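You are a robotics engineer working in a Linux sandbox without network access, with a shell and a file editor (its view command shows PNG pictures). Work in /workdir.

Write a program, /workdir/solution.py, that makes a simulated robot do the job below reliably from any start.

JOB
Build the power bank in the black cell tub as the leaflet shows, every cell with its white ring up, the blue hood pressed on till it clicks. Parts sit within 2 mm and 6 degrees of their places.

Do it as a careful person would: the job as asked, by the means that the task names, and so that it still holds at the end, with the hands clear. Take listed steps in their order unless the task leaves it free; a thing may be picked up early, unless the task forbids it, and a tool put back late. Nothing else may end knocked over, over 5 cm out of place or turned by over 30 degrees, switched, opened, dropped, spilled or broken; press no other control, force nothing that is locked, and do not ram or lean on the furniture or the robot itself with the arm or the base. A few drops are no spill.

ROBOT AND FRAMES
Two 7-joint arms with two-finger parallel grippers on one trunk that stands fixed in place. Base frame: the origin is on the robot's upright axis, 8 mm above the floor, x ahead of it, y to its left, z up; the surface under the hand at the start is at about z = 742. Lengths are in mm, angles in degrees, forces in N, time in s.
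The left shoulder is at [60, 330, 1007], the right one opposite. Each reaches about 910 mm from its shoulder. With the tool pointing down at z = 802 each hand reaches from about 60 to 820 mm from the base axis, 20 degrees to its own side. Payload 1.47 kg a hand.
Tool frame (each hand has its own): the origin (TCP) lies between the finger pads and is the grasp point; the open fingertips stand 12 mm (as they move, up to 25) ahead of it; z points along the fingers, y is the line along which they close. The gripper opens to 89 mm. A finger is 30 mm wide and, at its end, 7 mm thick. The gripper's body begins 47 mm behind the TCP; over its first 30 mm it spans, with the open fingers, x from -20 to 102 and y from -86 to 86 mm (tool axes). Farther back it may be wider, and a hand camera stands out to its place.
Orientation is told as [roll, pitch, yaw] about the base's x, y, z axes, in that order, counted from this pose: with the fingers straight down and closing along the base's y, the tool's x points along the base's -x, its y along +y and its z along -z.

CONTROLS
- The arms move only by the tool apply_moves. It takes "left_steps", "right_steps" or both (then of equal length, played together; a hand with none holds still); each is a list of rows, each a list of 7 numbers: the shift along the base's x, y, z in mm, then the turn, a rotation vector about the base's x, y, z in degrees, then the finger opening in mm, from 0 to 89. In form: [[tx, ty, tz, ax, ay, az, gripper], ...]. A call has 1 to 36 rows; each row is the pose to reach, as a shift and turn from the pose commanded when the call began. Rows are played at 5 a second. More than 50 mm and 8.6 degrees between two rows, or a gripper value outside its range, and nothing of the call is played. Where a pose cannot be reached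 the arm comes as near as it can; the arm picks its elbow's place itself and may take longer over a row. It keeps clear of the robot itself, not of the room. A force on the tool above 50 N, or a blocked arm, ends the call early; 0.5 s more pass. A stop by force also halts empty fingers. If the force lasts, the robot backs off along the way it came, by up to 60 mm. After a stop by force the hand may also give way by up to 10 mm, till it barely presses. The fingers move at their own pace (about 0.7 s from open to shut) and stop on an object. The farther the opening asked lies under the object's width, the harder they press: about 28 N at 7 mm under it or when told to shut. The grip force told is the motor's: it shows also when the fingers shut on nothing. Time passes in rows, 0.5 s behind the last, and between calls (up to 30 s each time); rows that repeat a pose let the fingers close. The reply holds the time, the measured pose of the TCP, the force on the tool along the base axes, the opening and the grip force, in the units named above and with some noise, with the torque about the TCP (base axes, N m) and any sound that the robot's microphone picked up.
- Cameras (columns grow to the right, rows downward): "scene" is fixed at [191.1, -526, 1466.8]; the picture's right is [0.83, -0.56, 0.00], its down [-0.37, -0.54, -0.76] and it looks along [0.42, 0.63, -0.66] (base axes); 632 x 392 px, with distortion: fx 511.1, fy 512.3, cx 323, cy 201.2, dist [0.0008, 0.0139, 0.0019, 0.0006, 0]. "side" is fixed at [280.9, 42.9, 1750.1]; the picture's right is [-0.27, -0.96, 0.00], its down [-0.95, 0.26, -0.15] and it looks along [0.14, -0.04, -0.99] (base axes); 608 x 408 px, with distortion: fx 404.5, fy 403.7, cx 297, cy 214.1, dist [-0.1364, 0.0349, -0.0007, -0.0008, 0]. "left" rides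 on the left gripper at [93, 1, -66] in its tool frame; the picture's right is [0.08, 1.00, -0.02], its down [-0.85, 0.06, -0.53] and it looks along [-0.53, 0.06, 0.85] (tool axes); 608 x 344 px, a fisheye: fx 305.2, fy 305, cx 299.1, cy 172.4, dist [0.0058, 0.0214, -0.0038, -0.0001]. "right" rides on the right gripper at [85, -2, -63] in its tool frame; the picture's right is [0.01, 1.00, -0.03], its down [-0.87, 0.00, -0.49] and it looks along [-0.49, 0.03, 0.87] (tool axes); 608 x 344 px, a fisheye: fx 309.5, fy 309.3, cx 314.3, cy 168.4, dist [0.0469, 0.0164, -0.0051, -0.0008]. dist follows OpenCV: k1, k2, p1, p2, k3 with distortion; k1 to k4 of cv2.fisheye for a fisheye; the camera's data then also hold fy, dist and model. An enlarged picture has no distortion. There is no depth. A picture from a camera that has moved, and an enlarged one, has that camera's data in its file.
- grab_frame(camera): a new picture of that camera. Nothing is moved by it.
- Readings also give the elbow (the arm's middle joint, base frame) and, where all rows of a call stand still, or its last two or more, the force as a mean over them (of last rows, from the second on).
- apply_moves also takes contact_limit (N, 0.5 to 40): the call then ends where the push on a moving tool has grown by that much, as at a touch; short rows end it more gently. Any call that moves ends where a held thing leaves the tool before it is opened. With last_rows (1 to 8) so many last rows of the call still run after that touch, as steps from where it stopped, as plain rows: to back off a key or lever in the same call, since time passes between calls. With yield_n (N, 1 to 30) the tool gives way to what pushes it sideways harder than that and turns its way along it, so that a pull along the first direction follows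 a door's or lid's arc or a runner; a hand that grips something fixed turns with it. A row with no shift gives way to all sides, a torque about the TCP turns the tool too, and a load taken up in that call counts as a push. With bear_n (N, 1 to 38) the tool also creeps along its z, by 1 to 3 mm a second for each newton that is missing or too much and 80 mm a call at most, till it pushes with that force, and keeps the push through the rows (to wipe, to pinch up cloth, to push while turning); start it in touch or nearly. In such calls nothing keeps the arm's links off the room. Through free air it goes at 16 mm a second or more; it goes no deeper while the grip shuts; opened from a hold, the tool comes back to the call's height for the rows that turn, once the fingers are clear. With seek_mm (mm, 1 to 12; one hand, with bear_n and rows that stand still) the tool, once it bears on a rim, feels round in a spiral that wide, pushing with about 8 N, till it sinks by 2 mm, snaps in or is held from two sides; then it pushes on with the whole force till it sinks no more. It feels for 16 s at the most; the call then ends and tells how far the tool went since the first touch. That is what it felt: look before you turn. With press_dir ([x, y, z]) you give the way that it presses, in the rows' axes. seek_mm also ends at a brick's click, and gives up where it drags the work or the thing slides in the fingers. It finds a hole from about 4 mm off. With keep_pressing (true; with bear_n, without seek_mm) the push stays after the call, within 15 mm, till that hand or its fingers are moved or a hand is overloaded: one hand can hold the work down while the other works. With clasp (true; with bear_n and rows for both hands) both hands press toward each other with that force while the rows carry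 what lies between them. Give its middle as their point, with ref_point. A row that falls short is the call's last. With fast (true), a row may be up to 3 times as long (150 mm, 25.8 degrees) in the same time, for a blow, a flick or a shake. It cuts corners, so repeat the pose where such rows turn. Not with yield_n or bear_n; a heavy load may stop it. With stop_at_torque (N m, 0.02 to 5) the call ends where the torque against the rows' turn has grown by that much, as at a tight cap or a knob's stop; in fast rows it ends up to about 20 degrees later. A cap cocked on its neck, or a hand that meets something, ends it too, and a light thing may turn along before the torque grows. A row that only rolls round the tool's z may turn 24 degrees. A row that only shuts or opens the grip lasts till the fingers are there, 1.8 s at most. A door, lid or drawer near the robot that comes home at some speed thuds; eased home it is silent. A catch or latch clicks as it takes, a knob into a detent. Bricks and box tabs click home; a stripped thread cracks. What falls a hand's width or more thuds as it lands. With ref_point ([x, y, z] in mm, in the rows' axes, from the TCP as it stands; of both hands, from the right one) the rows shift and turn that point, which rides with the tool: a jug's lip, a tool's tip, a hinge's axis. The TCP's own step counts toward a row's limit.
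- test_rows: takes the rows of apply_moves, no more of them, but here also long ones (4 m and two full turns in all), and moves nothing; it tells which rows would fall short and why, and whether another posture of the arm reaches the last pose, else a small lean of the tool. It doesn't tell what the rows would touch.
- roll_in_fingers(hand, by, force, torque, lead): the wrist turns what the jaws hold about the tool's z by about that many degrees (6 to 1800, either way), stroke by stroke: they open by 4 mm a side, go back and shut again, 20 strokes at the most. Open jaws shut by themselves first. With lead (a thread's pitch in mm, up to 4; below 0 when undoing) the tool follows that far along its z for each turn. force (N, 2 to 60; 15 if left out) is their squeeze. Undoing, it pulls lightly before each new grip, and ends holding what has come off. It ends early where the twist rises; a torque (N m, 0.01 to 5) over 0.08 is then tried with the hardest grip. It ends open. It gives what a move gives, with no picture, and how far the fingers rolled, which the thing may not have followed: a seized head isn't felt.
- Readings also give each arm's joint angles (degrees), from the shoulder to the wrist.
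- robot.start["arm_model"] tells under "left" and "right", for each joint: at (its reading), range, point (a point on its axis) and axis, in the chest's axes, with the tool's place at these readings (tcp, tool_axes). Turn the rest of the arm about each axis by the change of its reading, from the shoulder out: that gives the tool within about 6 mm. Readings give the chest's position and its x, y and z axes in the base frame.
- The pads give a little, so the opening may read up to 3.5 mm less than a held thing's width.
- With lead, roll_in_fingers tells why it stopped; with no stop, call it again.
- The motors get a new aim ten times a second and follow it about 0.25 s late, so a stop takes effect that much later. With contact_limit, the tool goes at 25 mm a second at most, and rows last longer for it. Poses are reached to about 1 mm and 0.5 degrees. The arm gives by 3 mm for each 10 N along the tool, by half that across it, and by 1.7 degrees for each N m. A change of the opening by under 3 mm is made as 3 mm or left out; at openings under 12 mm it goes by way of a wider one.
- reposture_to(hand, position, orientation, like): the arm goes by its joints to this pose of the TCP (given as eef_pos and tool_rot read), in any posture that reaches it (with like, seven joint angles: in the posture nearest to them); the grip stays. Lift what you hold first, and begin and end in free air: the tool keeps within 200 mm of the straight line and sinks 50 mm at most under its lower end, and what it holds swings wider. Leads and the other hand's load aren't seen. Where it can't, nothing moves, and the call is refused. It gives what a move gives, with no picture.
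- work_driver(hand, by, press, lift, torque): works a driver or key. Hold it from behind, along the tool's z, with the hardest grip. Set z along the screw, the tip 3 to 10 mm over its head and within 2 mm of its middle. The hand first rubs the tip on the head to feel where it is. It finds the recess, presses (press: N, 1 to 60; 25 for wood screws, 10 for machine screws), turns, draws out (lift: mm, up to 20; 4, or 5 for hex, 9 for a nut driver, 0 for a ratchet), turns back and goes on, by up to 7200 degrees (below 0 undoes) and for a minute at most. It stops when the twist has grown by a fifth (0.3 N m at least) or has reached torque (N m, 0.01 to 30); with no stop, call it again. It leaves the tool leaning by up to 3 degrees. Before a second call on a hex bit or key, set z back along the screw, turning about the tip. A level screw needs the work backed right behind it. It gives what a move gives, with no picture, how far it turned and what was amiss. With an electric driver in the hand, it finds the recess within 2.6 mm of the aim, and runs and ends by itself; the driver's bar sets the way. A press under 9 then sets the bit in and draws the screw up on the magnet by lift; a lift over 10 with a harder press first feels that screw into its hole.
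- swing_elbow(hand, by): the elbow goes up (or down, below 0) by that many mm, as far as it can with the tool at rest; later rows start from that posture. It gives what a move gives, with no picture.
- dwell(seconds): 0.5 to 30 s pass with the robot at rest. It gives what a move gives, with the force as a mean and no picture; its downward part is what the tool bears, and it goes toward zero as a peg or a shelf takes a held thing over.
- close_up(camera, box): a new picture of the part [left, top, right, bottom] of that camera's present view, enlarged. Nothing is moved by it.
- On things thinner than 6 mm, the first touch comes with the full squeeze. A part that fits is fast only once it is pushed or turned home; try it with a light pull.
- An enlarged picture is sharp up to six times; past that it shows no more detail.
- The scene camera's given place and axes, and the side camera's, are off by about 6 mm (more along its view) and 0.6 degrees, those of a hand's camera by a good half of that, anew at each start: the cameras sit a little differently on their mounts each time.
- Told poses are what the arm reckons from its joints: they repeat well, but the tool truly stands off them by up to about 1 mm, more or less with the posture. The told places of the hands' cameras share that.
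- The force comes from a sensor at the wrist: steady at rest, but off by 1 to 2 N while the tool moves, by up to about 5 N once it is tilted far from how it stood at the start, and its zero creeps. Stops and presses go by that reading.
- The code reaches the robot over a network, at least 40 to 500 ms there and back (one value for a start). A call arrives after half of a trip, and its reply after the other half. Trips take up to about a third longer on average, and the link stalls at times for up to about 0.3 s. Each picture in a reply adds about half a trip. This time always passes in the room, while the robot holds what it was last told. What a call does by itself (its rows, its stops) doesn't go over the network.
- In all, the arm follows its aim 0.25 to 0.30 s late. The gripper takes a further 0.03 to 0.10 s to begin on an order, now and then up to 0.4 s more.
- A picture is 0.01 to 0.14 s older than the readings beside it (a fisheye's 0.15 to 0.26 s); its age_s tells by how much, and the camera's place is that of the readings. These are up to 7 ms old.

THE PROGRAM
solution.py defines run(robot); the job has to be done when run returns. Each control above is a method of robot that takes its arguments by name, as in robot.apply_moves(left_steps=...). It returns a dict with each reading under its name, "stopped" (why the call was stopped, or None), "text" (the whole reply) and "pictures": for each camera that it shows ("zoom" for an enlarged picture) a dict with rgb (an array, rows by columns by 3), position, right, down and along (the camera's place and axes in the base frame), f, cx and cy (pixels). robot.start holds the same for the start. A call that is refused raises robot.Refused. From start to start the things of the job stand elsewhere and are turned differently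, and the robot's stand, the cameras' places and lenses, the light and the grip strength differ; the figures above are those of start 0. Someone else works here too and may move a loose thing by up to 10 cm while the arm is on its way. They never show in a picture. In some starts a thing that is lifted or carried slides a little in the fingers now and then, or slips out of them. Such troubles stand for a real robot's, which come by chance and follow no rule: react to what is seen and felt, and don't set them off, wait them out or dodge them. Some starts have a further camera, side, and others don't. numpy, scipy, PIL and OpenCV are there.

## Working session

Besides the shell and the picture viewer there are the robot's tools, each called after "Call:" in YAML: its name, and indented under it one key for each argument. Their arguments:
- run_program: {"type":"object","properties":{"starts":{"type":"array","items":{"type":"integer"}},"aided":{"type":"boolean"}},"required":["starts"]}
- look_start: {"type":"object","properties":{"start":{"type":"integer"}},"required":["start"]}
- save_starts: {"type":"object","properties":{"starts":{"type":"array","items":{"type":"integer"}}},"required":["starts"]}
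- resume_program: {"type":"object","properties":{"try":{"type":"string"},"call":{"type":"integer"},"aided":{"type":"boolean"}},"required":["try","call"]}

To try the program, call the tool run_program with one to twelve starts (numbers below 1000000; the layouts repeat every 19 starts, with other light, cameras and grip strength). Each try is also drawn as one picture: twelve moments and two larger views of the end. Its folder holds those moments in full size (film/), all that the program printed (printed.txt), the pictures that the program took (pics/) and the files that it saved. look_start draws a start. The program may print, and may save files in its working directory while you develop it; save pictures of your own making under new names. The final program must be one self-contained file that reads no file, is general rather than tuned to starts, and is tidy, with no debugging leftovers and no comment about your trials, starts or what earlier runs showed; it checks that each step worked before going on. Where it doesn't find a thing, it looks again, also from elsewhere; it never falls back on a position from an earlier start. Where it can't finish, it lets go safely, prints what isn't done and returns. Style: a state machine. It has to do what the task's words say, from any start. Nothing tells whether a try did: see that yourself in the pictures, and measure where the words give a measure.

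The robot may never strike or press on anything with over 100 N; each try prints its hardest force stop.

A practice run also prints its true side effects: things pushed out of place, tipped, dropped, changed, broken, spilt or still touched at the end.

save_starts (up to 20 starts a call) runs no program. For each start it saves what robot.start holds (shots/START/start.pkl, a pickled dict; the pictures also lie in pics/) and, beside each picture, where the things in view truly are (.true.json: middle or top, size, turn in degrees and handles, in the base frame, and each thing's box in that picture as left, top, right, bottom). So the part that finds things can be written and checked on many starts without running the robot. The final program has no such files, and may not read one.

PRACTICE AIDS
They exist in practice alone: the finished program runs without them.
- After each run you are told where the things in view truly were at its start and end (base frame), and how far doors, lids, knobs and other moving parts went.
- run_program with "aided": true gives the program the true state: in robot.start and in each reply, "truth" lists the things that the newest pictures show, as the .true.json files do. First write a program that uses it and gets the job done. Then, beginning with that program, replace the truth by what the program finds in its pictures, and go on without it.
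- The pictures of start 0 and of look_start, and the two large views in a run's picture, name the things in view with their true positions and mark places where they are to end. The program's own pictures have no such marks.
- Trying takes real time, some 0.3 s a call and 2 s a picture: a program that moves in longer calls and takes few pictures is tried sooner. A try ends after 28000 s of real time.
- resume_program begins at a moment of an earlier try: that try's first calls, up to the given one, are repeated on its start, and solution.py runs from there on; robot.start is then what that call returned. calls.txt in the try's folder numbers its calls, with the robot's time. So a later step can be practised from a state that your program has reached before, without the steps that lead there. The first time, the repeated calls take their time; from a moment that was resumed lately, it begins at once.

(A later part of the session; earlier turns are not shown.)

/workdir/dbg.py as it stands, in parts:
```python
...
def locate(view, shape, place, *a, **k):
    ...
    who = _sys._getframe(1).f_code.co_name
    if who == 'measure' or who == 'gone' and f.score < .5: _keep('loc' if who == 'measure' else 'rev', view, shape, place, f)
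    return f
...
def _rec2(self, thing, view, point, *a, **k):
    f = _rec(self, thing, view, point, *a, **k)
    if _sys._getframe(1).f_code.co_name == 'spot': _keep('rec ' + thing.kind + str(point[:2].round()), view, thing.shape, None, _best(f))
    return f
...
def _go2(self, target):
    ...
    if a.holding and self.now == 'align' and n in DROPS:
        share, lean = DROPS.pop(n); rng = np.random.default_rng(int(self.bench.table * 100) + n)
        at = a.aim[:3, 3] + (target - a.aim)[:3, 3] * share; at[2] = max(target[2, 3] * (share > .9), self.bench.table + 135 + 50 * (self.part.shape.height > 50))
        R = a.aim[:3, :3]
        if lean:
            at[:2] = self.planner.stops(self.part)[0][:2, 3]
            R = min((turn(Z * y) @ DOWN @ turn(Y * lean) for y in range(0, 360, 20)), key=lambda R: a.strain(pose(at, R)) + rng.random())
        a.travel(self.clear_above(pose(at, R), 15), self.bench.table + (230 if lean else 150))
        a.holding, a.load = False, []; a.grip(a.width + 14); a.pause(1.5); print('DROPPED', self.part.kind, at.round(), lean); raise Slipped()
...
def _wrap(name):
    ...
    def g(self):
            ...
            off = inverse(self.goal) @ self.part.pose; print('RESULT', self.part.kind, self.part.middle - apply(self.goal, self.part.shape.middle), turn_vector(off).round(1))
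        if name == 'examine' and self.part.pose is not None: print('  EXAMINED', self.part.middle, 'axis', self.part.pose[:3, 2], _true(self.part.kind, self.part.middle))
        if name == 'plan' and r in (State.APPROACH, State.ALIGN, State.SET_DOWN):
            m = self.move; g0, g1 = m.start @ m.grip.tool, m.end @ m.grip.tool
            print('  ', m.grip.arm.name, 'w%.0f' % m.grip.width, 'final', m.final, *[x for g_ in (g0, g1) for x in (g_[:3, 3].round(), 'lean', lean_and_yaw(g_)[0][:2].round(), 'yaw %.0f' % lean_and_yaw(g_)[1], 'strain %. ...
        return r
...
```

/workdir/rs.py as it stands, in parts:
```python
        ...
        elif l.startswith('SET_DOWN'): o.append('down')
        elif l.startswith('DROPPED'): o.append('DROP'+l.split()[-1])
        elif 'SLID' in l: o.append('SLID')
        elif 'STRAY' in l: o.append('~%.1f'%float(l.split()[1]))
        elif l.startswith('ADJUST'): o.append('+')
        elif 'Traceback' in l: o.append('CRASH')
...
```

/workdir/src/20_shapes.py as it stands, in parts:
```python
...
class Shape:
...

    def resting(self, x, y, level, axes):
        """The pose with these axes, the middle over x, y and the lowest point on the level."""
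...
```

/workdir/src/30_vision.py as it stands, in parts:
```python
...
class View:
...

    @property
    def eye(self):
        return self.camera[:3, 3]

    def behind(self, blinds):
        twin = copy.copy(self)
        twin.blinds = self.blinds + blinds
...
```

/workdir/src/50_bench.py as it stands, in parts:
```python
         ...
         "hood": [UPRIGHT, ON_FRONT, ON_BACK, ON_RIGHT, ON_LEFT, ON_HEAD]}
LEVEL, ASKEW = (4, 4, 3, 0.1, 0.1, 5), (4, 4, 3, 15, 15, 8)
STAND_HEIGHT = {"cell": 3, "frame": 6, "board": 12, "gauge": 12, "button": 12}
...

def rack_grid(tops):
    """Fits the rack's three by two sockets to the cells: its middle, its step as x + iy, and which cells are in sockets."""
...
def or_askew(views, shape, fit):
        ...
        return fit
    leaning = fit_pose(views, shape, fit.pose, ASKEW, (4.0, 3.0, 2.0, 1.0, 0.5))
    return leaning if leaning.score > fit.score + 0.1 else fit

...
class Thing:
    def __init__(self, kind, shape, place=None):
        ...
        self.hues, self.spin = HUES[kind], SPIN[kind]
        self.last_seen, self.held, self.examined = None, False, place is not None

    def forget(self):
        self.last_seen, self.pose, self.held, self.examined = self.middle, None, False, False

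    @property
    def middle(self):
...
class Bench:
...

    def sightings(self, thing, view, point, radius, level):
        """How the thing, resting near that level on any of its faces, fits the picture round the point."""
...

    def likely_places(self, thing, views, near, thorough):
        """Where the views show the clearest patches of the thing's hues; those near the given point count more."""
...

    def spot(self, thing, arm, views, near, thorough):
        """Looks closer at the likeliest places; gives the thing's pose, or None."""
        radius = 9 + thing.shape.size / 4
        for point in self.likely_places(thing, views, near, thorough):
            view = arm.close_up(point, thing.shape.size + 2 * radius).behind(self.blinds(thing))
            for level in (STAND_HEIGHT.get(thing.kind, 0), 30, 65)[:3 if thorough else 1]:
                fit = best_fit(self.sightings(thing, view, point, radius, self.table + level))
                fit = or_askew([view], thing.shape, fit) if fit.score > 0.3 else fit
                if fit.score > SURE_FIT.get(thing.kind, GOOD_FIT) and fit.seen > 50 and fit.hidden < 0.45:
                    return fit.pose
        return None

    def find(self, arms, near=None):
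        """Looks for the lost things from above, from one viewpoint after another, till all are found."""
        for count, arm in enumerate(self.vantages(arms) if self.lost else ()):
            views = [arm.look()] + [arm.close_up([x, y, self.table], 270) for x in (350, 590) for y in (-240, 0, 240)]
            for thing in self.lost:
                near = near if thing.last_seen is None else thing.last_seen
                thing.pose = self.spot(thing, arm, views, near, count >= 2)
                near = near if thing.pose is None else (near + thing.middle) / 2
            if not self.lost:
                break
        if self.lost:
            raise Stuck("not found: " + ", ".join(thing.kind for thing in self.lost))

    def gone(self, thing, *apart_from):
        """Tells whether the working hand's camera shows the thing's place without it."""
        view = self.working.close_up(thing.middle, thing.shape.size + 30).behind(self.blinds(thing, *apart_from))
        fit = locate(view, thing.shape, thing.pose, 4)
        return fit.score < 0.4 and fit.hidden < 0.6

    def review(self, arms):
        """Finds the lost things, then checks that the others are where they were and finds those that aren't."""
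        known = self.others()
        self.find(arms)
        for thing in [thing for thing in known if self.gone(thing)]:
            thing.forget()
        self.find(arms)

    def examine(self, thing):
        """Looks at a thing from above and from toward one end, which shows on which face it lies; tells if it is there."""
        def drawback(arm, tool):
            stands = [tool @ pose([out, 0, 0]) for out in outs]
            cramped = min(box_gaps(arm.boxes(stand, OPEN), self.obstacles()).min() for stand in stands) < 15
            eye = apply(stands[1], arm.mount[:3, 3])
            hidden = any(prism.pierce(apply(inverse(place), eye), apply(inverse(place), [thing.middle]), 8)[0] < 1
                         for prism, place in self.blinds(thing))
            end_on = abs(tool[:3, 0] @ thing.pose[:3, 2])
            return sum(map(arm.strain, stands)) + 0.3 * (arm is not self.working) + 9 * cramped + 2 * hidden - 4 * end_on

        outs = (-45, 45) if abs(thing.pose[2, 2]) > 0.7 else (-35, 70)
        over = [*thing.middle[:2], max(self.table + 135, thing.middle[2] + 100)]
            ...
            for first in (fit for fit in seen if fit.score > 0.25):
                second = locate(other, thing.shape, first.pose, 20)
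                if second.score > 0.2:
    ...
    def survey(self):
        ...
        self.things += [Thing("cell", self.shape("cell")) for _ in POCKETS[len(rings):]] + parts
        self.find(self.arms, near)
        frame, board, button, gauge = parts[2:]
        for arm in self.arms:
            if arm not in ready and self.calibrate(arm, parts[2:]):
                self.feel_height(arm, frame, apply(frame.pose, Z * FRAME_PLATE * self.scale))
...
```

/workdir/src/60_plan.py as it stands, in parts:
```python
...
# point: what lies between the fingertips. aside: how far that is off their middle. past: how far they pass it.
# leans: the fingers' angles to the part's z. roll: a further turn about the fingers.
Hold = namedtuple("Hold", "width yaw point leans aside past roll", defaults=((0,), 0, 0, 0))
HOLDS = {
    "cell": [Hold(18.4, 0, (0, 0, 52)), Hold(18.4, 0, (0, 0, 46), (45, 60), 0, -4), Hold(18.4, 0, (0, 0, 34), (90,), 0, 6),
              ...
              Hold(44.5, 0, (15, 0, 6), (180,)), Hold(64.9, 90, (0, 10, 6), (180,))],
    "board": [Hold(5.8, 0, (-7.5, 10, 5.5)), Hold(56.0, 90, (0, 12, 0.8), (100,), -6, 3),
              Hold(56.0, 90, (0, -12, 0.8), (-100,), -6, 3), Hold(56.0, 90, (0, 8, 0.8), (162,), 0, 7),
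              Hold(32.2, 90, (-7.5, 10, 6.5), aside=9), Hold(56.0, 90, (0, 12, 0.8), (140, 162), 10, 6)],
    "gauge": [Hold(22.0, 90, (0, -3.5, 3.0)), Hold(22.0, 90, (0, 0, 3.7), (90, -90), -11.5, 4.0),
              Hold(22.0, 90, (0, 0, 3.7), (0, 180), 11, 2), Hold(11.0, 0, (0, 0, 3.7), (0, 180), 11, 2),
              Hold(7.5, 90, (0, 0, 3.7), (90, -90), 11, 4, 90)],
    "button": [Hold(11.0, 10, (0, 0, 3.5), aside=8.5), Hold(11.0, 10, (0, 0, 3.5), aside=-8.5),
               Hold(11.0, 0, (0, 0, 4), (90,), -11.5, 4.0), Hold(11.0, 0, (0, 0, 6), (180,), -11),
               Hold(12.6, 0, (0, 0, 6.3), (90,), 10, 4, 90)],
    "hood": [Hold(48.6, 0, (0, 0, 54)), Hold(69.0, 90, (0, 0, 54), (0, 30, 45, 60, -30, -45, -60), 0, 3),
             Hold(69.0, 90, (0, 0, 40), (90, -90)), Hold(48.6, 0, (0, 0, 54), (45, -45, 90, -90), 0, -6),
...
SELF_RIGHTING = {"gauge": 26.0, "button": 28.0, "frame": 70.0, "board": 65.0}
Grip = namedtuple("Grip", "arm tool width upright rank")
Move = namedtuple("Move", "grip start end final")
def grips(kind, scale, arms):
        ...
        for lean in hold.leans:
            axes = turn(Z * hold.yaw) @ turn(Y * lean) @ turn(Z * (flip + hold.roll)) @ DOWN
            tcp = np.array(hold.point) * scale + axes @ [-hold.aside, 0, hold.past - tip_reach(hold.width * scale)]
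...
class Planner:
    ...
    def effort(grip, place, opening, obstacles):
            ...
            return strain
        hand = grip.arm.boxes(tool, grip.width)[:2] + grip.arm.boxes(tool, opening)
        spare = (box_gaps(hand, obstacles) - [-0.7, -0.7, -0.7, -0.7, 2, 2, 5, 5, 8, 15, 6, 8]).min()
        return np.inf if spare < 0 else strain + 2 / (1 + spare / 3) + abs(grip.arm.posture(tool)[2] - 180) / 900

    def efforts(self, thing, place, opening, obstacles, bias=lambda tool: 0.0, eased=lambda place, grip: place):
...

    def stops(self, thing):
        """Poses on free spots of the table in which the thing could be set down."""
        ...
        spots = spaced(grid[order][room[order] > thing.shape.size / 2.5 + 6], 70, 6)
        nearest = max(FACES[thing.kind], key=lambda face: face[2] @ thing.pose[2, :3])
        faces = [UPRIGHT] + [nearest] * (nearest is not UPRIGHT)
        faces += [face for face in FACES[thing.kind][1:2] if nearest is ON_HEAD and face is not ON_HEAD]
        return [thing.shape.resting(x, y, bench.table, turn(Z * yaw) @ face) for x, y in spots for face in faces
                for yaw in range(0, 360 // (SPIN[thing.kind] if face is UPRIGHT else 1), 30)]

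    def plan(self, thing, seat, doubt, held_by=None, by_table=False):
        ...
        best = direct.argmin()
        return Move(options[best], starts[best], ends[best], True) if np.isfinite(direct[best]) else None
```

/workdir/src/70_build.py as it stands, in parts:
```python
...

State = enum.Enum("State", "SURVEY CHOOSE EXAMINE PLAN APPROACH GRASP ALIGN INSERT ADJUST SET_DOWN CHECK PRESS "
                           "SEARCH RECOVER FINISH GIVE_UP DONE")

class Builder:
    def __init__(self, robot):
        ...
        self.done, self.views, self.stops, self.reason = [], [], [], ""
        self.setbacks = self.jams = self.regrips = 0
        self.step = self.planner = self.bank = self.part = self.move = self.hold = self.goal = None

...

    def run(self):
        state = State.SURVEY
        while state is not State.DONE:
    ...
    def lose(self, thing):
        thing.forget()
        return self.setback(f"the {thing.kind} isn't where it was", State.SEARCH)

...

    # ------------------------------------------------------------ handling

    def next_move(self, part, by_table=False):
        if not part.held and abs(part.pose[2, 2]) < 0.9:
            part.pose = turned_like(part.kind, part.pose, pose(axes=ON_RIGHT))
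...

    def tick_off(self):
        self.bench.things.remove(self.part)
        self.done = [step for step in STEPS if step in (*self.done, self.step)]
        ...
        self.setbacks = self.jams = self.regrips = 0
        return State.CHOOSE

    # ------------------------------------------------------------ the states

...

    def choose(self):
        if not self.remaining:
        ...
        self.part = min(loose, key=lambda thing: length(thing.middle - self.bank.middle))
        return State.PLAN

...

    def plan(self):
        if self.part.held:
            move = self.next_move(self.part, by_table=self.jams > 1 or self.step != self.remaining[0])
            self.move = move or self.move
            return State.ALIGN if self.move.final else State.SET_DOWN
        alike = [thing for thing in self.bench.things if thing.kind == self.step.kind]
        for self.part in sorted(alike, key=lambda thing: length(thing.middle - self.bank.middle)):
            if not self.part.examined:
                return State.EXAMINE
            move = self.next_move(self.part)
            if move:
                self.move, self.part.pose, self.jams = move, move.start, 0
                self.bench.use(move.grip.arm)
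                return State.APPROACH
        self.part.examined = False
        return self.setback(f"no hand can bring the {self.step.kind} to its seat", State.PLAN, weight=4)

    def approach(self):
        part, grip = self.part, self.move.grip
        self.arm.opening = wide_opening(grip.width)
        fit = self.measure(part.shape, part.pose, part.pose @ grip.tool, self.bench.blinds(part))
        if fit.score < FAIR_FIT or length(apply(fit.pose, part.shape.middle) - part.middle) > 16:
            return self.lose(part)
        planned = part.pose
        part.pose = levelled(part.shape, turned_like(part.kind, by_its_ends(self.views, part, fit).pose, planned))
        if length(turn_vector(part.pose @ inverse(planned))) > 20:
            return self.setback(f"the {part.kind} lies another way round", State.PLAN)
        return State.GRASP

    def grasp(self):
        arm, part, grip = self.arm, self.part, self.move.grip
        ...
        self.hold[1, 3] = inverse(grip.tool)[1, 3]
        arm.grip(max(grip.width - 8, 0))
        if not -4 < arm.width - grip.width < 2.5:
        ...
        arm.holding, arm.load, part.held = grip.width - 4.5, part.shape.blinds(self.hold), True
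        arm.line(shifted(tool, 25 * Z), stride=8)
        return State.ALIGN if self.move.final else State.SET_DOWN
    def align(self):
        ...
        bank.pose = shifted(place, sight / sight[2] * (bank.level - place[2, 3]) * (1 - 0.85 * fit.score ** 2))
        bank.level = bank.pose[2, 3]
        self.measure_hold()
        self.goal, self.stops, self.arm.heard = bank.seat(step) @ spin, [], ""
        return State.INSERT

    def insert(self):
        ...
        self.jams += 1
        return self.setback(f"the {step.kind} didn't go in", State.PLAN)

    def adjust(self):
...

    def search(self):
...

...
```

```bash
cd /workdir && cp -r src old/src_026 && cat > a.py <<'E'
from ed import sub
sub('20','''    def resting(self''','''    def filling(self):
        """Points spread through the shape's volume."""
        points = [self.corners]
        for prism in self.prisms:
            spans = zip(prism.corners.min(0), prism.corners.max(0))
            grid = np.array(list(itertools.product(*(np.linspace(a, b, int(22 * (b - a) / self.size) + 2) for a, b in spans))))
            points.append(grid[(grid @ prism.normals.T < prism.offsets + 0.3).all(1)])
        return np.concatenate(points)

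    def resting(self''')
sub('50','''LEVEL, ASKEW = (4, 4, 3, 0.1, 0.1, 5), (4, 4, 3, 15, 15, 8)''','''FLAT, LEVEL, ASKEW = (4, 4, 0.05, 0.1, 0.1, 3), (4, 4, 3, 0.1, 0.1, 5), (4, 4, 3, 15, 15, 8)
FAR_REACHES = (4.0, 3.0, 2.0, 1.0, 0.5)''',
'''ASKEW, (4.0, 3.0, 2.0, 1.0, 0.5))
    return leaning if leaning.score > fit.score + 0.1 else fit''','''ASKEW, FAR_REACHES)
    return leaning if leaning.score * min(1, leaning.seen / fit.seen) > fit.score + 0.1 else fit''',
'''def rack_grid(''','''def leaning_faces(kind):
    """The ways in which a part may lean against something, with one edge down."""
    axes = [Y] if SPIN[kind] > 2 else [X, Y] if SPIN[kind] == 2 else [X, Y, -X, -Y]
    return [turn(axis * angle) for axis in axes for angle in range(18, 180, 18)]


def rack_grid(''',
('    def sightings(','    def likely_places'),'''    def sightings(self, thing, view, point, radius, level, leaning=False):
        """How the thing fits the picture round the point, resting near that level on any of its faces or leaning."""
        groups = []
        for face in leaning_faces(thing.kind) if leaning else FACES[thing.kind]:
            circle = 360 if abs(face[2, 2]) < 0.99 else 360 // thing.spin if thing.spin <= 2 else 1
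            height = apply(thing.shape.resting(0, 0, level, face), thing.shape.middle)[2]
            x, y, _ = view.on_level(view.project(point), height)[0]
            groups.append([thing.shape.resting(x, y, level, turn(Z * yaw) @ face) for yaw in range(0, circle, 5 + 5 * leaning)])
        if leaning:
            guesses = search(view, thing.shape, list(itertools.chain(*groups)), radius, 12)
            fits = [fit_pose([view], thing.shape, guess, (4, 4, 12, 15, 15, 8), FAR_REACHES) for guess in guesses]
        else:
            guesses = [guess for group in groups for guess in search(view, thing.shape, group, radius)]
            fits = [fit_pose([view], thing.shape, guess, (4, 4, 5, 0.1, 0.1, 6)) for guess in guesses]
        return [fit for fit in fits if fit.pose is not None]

''',
('    def spot(','    def gone('),'''    def spot(self, thing, arm, views, near, thorough):
        """Looks closer at the likeliest places; gives the thing's pose, or None."""
        def credible(fit):
            solid = [b for other in self.others(thing) if other.shape.size > 75 for b in other.shape.boxes(other.pose)]
            if fit.score < SURE_FIT.get(thing.kind, GOOD_FIT) or fit.seen < 50 or fit.hidden > 0.45:
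                return False
            return fit.score > 0.7 or not solid or box_gaps(thing.shape.boxes(fit.pose), solid).min() > -4

        radius, fits = 9 + thing.shape.size / 4, []
        for rank, point in enumerate(self.likely_places(thing, views, near, thorough)):
            view = arm.close_up(point, thing.shape.size + 2 * radius).behind(self.blinds(thing))
            ways = [(STAND_HEIGHT.get(thing.kind, 0), False)] + [(30, False), (65, False)] * thorough
            for level, leaning in ways + [(5, True)] * (thorough and rank < 2 and thing.kind != "tub"):
                fit = best_fit(self.sightings(thing, view, point, radius, self.table + level, leaning))
                fit = or_askew([view], thing.shape, fit) if fit.score > 0.3 else fit
                fits += [fit] * credible(fit)
                if best_fit(fits).score > 0.72:
                    return best_fit(fits).pose
        return best_fit(fits).pose

    def find(self, arms, near=None):
        """Looks for the lost things from above, from one viewpoint after another, till all are found."""
        for count, arm in enumerate(self.vantages(arms) if self.lost else ()):
            views = [arm.look()] + [arm.close_up([x, y, self.table], 270) for x in (350, 590) for y in (-240, 0, 240)]
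            for thing in self.lost:
                near = near if thing.last_seen is None else thing.last_seen
                thing.pose = self.spot(thing, arm, views, near, count + thing.losses >= 2)
                near = near if thing.pose is None else (near + thing.middle) / 2
            if not self.lost:
                break

''',
'''        self.last_seen, self.held, self.examined = None, False, place is not None
''','''        self.last_seen, self.held, self.examined, self.losses = None, False, place is not None, 0
''',
'''self.middle, None, False, False
''','''self.middle, None, False, False
        self.losses += 1
''',
('    def review(','    def examine'),'''    def review(self, arms):
        """Finds the lost things, then checks that the others are where they were and finds those that aren't."""
        known = [thing for thing in self.others() if thing.kind != "tub"]
        self.find(arms)
        moved = [thing for thing in known if self.gone(thing)]
        for thing in moved:
            thing.forget()
        if moved:
            self.find(arms)

    def overlook(self, thing, arms):
        """A view of the thing from right above."""
        ways = [(arm, pose([*thing.middle[:2], self.high], turn(Z * yaw) @ DOWN) @ pose([-70, 0, 0]))
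                for arm in arms for yaw in range(0, 360, 30)]
        arm, tool = min(ways, key=lambda way: way[0].strain(way[1]) + (way[0] is not self.working)
                        + length(turn_vector(way[1] @ inverse(way[0].tool))) / 400)
        self.use(arm).travel(tool, self.high)
        return arm.close_up(thing.middle, thing.shape.size + 45).behind(self.blinds(thing))

''',
'''        self.find(self.arms, near)
''','''        self.find(self.arms, near)
        if self.lost:
            raise Stuck("not found: " + ", ".join(thing.kind for thing in self.lost))
''',
'second = locate(other, thing.shape, first.pose, 20)','second = locate(other, thing.shape, first.pose, 24)')
sub('60','''
# leans: the fingers' angles to the part's z. roll: a further turn about the fingers.
Hold = namedtuple("Hold", "width yaw point leans aside past roll", defaults=((0,), 0, 0, 0))''','''
# leans: the fingers' angles to the part's z.
Hold = namedtuple("Hold", "width yaw point leans aside past", defaults=((0,), 0, 0))''',
'turn(Z * (flip + hold.roll)) @ DOWN','turn(Z * flip) @ DOWN',
('    "board": [Hold','    "hood": [Hold'),'''    "board": [Hold(5.8, 0, (-7.5, 10, 5.5)), Hold(56.0, 90, (0, 12, 0.8), (100,), -6, 3),
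              Hold(56.0, 90, (0, -12, 0.8), (-100,), -6, 3), Hold(56.0, 90, (0, 8, 0.8), (162,), 0, 7)],
    "gauge": [Hold(22.0, 90, (0, -3.5, 3.0)), Hold(22.0, 90, (0, 0, 3.7), (90, -90), -11.5, 4.0),
              Hold(22.0, 90, (0, 0, 3.7), (180,), 11, 2)],
    "button": [Hold(11.0, 10, (0, 0, 3.5), aside=8.5), Hold(11.0, 10, (0, 0, 3.5), aside=-8.5),
               Hold(11.0, 0, (0, 0, 4), (90,), -11.5, 4.0), Hold(11.0, 0, (0, 0, 6), (180,), -11)],
''',
'''Grip = namedtuple("Grip", "arm tool width upright rank")''','''Grip = namedtuple("Grip", "arm tool width upright rank rough", defaults=(False,))''',
'''        hand = grip.arm.boxes(tool, grip.width)[:2] + grip.arm.boxes(tool, opening)
''','''        hand = grip.arm.boxes(tool, grip.width)[:2] + grip.arm.boxes(tool, opening)
        if grip.width < 25:
            hand[0] = box([-15, -opening / 2, -20], [15, opening / 2, tip_reach(grip.width)], tool)
''',
('    def stops(self','        nearest = max'),'''    def free_spots(self, thing):
        bench = self.bench
        hull = cv2.convexHull(np.array(bench.outline, np.float32))
        grid = np.array([(x, y) for x in np.arange(240.0, 720, 15) for y in np.arange(-300.0, 300, 15)
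                         if cv2.pointPolygonTest(hull, (x, y), True) > -25])
        posts = [box([x - 1, y - 1, bench.table], [x + 1, y + 1, bench.table + 60]) for x, y in grid]
        room = box_gaps(posts, bench.obstacles(thing)[1:])
        order = np.argsort(np.abs(grid - [480, 0]).sum(1) / 8 - np.minimum(room, 90))
        return spaced(grid[order][room[order] > thing.shape.size / 2.5 + 6], 70, 6)

    def stops(self, thing):
        """Poses on free spots of the table in which the thing could be set down."""
''','for x, y in spots for face in faces\n                for yaw','for x, y in self.free_spots(thing)\n                for face in faces for yaw',
'''if np.isfinite(direct[best]) else None
''','''if np.isfinite(direct[best]) else None

    def pinches(self, thing):
        """Rough grips from above on any stretch of the thing; a skew, shallow or lopsided one has a high rank."""
        points = apply(thing.pose, thing.shape.filling()) - thing.middle
        for yaw, lean in itertools.product(range(0, 360, 15), (0, -20, 20)):
            axes = turn(Z * yaw) @ turn(Y * lean) @ DOWN
            local = points @ axes
            for aside, depth in itertools.product(np.linspace(local[:, 0].min() - 9, local[:, 0].max() + 9, 7), (15, 10, 6)):
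                between = local[np.abs(local[:, 0] - aside) < 15]
                tips = between[:, 2].min() + depth
                between = between[between[:, 2] < tips]
                low, high = between[:, 1].min(), between[:, 1].max()
                if 4 < high - low < 72:
                    one, other = (between[np.abs(between[:, 1] - y) < 1.2][:, ::2] for y in (low, high))
                    apart = np.maximum(one.min(0) - other.max(0), other.min(0) - one.max(0))
                    rank = 40 * length(np.maximum(apart, 0)) / (high - low) + 60 / depth + abs(aside) / 3 + abs(lean) / 10
                    tool = pose(thing.middle + axes @ [aside, (low + high) / 2, tips - tip_reach(high - low)], axes)
                    for arm in self.bench.ready:
                        yield Grip(arm, inverse(thing.pose) @ tool, high - low, False, rank, True)

    def clearing(self, thing, doubt):
        """A move that takes the thing out of an awkward place and lays it on a free spot, or None."""
        obstacles, ways = self.bench.obstacles(thing), []
        for grip in sorted(self.pinches(thing), key=lambda grip: grip.rank):
            effort = self.effort(grip, thing.pose, wide_opening(grip.width), obstacles) if len(ways) < 30 else np.inf
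            ways += [(effort + 0.15 * grip.rank + doubt * self.random.random(), grip)] * bool(np.isfinite(effort))
        axes = levelled(thing.shape, thing.pose, 60)[:3, :3], thing.pose[:3, :3]
        ends = [(2 * index, thing.shape.resting(x, y, self.bench.table, turn(Z * yaw) @ axes[index]))
                for x, y in self.free_spots(thing)[:3] for index in (0, 1) for yaw in (0, 90, -90)]
        moves = [(effort + extra + self.effort(grip, end, narrow_opening(grip.width), obstacles), Move(grip, thing.pose, end, False))
                 for effort, grip in ways for extra, end in ends]
        return min([(1e6, None), *moves], key=lambda move: move[0])[1]
''')
sub('70','"SEARCH RECOVER','"AUDIT SEARCH RECOVER',
'''isn't where it was", State.SEARCH)''','''isn't where it was", State.AUDIT)''',
'''    def run(self):
        state''','''    @property
    def free_to_look(self):
        return [self.arm] if self.arm.holding else self.bench.ready

    def run(self):
        state''',
'''    # ------------------------------------------------------------ handling
''','''    def count_cells(self, view):
        """Brings the list of done steps in line with the rings that the view shows in the tub; tells if it changed."""
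        bench, before = self.bench, self.done
        for step in STEPS[:len(POCKETS)] if len(self.done) <= len(POCKETS) else ():
            top = self.bank.seat(step) @ pose(Z * CELL_LENGTH * bench.scale)
            fit = fit_pose([view], bench.shape("ring"), top, FLAT)
            missing = [thing for thing in bench.lost if thing.kind == "cell"]
            if fit.hidden < 0.4 and fit.score < 0.35 and step in self.done:
                self.take_back(step)
            elif fit.hidden < 0.4 and fit.score > 0.85 and step not in self.done and missing:
                self.count_in(step, missing[0])
        return self.done != before

    # ------------------------------------------------------------ keeping track

    def count_in(self, step, part):
        self.bench.things.remove(part)
        self.done = [other for other in STEPS if other in (*self.done, step)]
        self.bank.fill(self.done)

    def take_back(self, step):
        self.bench.things.append(self.seated(step))
        self.bench.things[-1].forget()
        self.done = [other for other in self.done if other != step]
        self.bank.fill(self.done)
        self.relapses += 1
        if self.relapses > 12:
            raise Stuck("the parts don't stay in the bank")

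    def seated(self, step):
        return Thing(step.kind, self.bench.shape(step.kind), self.bank.seat(step))

    def tick_off(self):
        self.count_in(self.step, self.part)
        self.setbacks = self.jams = self.regrips = 0
        return State.PLAN

    # ------------------------------------------------------------ handling
''',
('''    def tick_off(self):
        self.bench.things.remove''','    # ------------------------------------------------------------ the states'),'',
'''        self.setbacks = self.jams = self.regrips = 0
        self.step =''','''        self.setbacks = self.jams = self.regrips = self.relapses = 0
        self.step =''',
('    def choose(self','    def examine'),'','State.CHOOSE','State.PLAN','SURVEY CHOOSE EXAMINE PLAN','SURVEY PLAN EXAMINE',
('    def examine(self','    def approach'),'''    def plan(self):
        """Chooses the part for the next step, the hand and the grip."""
        if not self.remaining:
            return State.FINISH
        if self.arm.holding:
            due = self.part.kind == self.remaining[0].kind
            self.step = self.remaining[0] if due else self.step
            self.move = self.next_move(self.part, self.jams > 1 or not due) or self.move._replace(end=self.move.start, final=False)
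            return State.ALIGN if self.move.final else State.SET_DOWN
        self.step = self.remaining[0]
        alike = sorted((thing for thing in self.bench.others() if thing.kind == self.step.kind),
                       key=lambda thing: length((thing.middle - self.bank.middle)[:2]))
        if not alike:
            return self.setback(f"the {self.step.kind} wasn't found", State.AUDIT, weight=7)
        in_the_way = length((alike[0].middle - self.bank.middle)[:2]) < 50
        for rough, self.part in itertools.product((False, True), alike[:1] if in_the_way else alike):
            if not self.part.examined:
                return State.EXAMINE
            move = self.planner.clearing(self.part, 0.3 * self.setbacks) if rough else self.next_move(self.part)
            if move:
                self.move, self.part.pose, self.jams = move, move.start, 0
                self.bench.use(move.grip.arm)
                return State.APPROACH
        self.part.examined = False
        return self.setback(f"no hand can get at the {self.step.kind}", State.AUDIT, weight=4)

    def examine(self):
        return State.PLAN if self.bench.examine(self.part) else self.lose(self.part)

''',
'''        if not part.held and abs(part.pose[2, 2]) < 0.9:''','''        if part.held and self.move.grip.rough:
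            return self.move
        if not part.held and abs(part.pose[2, 2]) < 0.9:''',
('        arm.grip(max(grip.width - 8','        arm.line(shifted(tool, 25'),'''        least, most = (1.5, OPEN) if grip.rough else (grip.width - 4, grip.width + 2.5)
        arm.grip(least - 4)
        if not least < arm.width < most:
            part.examined = False
            return self.setback(f"the fingers didn't get the {part.kind}", State.RECOVER)
        arm.holding, arm.load, part.held = least - 0.5, part.shape.blinds(self.hold), True
''',
'''        bank.level = bank.pose[2, 3]
''','''        bank.level = bank.pose[2, 3]
        if self.count_cells(self.views[0].behind(self.bench.blinds(bank))):
            return self.setback("the tub holds other cells than it should", State.PLAN)
''',
'''guide, guess,
                       (2, 2, 0.05, 0.1, 0.1, 1.5))''','guide, guess, FLAT)',
'''didn't go in", State.PLAN)''','''didn't go in", State.AUDIT)''',
('    def search(self','    def recover'),'''    def audit(self):
        """Looks at the bank from above, and takes back the steps whose parts have been knocked off it."""
        bench, bank = self.bench, self.bank
        if bank.pose is None:
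            bench.find(self.free_to_look)
        if bank.pose is None:
            raise Stuck("the tub wasn't found")
        view = bench.overlook(bank, self.free_to_look)
        guess, kinds = shifted(bank.pose, Z * (bank.level - bank.pose[2, 3])), ("tub", "cell", "frame", "board")
        fit = best_fit(locate(view, bank.shape_of(kinds[:count]), levelled(bank.shape, guess, 30), 20, FLAT) for count in (1, 2, 3, 4))
        if fit.score < FAIR_FIT:
            return self.lose(bank)
        bank.pose = fit.pose
        for step in self.done[:len(POCKETS) - 1:-1]:
            if bench.gone(self.seated(step), bank):
                self.take_back(step)
            elif step.kind == "board":
                break
        self.count_cells(view)
        return State.SEARCH

    def search(self):
        self.bench.review(self.free_to_look)
        return State.PLAN

''',
'State.SEARCH if self.bench.lost else State.PLAN if arm.holding else State.PLAN','State.AUDIT if self.bench.lost else State.PLAN')
sub('dbg.py',"if who == 'measure' or","if who in ('measure', 'audit') or","'loc' if who == 'measure' else 'rev'","'loc' if who == 'measure' else who",
"if name == 'examine' and","if name in ('audit', 'search'): print('  done', [STEPS.index(s) for s in self.done], 'lost', [t.kind for t in self.bench.lost])\n        if name == 'examine' and",
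"'final', m.final,","'rough' * m.grip.rough, 'final', m.final,",
"share, lean = DROPS.pop(n)","share, lean, up = DROPS.pop(n)",
"        R = a.aim[:3, :3]\n","        R = a.aim[:3, :3]\n        if share == 0: at[2] = a.aim[2, 3] + up\n",
"a.travel(self.clear_above(pose(at, R), 15), self.bench.table + (230 if lean else 150))","a.travel(self.clear_above(pose(at + [*rng.normal(0, 4, 2), 0], R), 5), self.bench.table + (230 if lean else 150 if share else 0))",
"_keep('rec ' + thing.kind","_keep('rec' + 'L' * a[2] + ' ' + thing.kind")
sub('rs.py',"elif l.startswith('ADJUST'): o.append('+')","elif l.startswith('ADJUST'): o.append('+') if not o or o[-1][0]!='+' else o.append(o.pop()+'+')\n        elif ' rough ' in l: o.append('PINCH')",
"elif l.startswith('DROPPED'): o.append('DROP'+l.split()[-1])","elif l.startswith('DROPPED'): o.append('DROP')\n        elif 'EXAMINED' in l and l.split()[-1].isdigit() and int(l.split()[-1])>3: o.append('t'+l.split()[-1])",
"[:22]","[:16]")
sub('t_plan.py',"        if m is None: return o+'X'\n        o+=str(m.grip.rank)","        m=m or pl.clearing(th,0)\n        if m is None: return o+'X'\n        o+='P' if m.grip.rough else str(m.grip.rank)")
E
python a.py && ./mk.sh && cat > a.py <<'E'
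from t_plan import *
b,bank=world(17); run='026_start17'; b.scale=float([l for l in open(f'runs/{run}/log.txt') if 'scale' in l][0].split()[1])
th=Thing('frame',b.shape('frame')); ims=[]
for n in (85,109,104,118):
    v,_,_,P=load(run,n); t=time.time(); pt=v.on_level(v.extent/2,b.table+12)[0] if n!=118 else np.array([545,-150,765.])
    f=best_fit(b.sightings(th,v,pt,29,b.table+5,True)); print(n,f[1:],apply(f.pose,th.shape.middle),f.pose[:3,2],time.time()-t); ims.append(draw(v,th.shape,f.pose))
show(ims,4,.5)
b.things=b.things[7:]+[th]; bank.fill(STEPS[:6]); bank.pose[:2,3]=[579,-113]; th.pose=f.pose; pl=Planner(b)
t=time.time(); print(pl.plan(th,bank.seat(STEPS[6]),0)); m=pl.clearing(th,0); print(m, time.time()-t)
E
python a.py; (timeout 400 python t_plan.py 0 1 2 3 > /tmp/p1.txt 2>&1 & timeout 400 python t_plan.py 9 10 11 12 > /tmp/p2.txt 2>&1; wait); cat /tmp/p1.txt /tmp/p2.txt | sed 's/ce:0 //g'
```

```text
85 (0.6813186813186813, 91, np.float64(0.061855670103092786)) [ 547.59 -137.64  780.36] [0.38 0.92 0.02] 2.2127580642700195
109 (0.563265306122449, 245, np.float64(0.050387596899224806)) [ 548.59 -150.53  760.64] [-0.31 -0.76  0.57] 2.121133804321289
104 (0.7252747252747253, 91, np.float64(0.0)) [ 543.77 -136.42  789.09] [-0.37 -0.93 -0.05] 2.1320855617523193
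118 (0.7472527472527473, 91, np.float64(0.09)) [ 561.   -154.97  804.33] [-0.31 -0.9   0.32] 2.1146583557128906
Traceback (most recent call last):
  File "/workdir/t_plan.py", line 52, in <module>
    gap=box_gaps(th.shape.boxes(th.pose),b.obstacles(th)[1:]).min(); r.append(chain(b,bank,th,step).replace('X','X%.0f'%gap))
                                                                              ~~~~~^^^^^^^^^^^^^^^^
  File "/workdir/t_plan.py", line 29, in chain
    m=pl.plan(th,shifted(bank.seat(step),Z*step.release),0)
  File "/workdir/src/60_plan.py", line 173, in plan
    stops = self.stops(thing) if direct.min() > 2 * self.REGRIP else []
            ~~~~~~~~~~^^^^^^^
  File "/workdir/src/60_plan.py", line 146, in stops
    return [thing.shape.resting(x, y, bench.table, turn(Z * yaw) @ face) for x, y in self.free_spots(thing)
                                      ^^^^^
NameError: name 'bench' is not defined. Did you mean: 'self.bench'?
Traceback (most recent call last):
  File "/workdir/t_plan.py", line 52, in <module>
    gap=box_gaps(th.shape.boxes(th.pose),b.obstacles(th)[1:]).min(); r.append(chain(b,bank,th,step).replace('X','X%.0f'%gap))
                                                                              ~~~~~^^^^^^^^^^^^^^^^
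  File "/workdir/t_plan.py", line 29, in chain
    m=pl.plan(th,shifted(bank.seat(step),Z*step.release),0)
  File "/workdir/src/60_plan.py", line 173, in plan
    stops = self.stops(thing) if direct.min() > 2 * self.REGRIP else []
            ~~~~~~~~~~^^^^^^^
  File "/workdir/src/60_plan.py", line 146, in stops
    return [thing.shape.resting(x, y, bench.table, turn(Z * yaw) @ face) for x, y in self.free_spots(thing)
                                      ^^^^^
NameError: name 'bench' is not defined. Did you mean: 'self.bench'?Traceback (most recent call last):
  File "/workdir/a.py", line 9, in <module>
    t=time.time(); print(pl.plan(th,bank.seat(STEPS[6]),0)); m=pl.clearing(th,0); print(m, time.time()-t)
                         ~~~~~~~^^^^^^^^^^^^^^^^^^^^^^^^^^
  File "/workdir/src/60_plan.py", line 173, in plan
    stops = self.stops(thing) if direct.min() > 2 * self.REGRIP else []
            ~~~~~~~~~~^^^^^^^
  File "/workdir/src/60_plan.py", line 146, in stops
    return [thing.shape.resting(x, y, bench.table, turn(Z * yaw) @ face) for x, y in self.free_spots(thing)
                                      ^^^^^
NameError: name 'bench' is not defined. Did you mean: 'self.bench'?
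```

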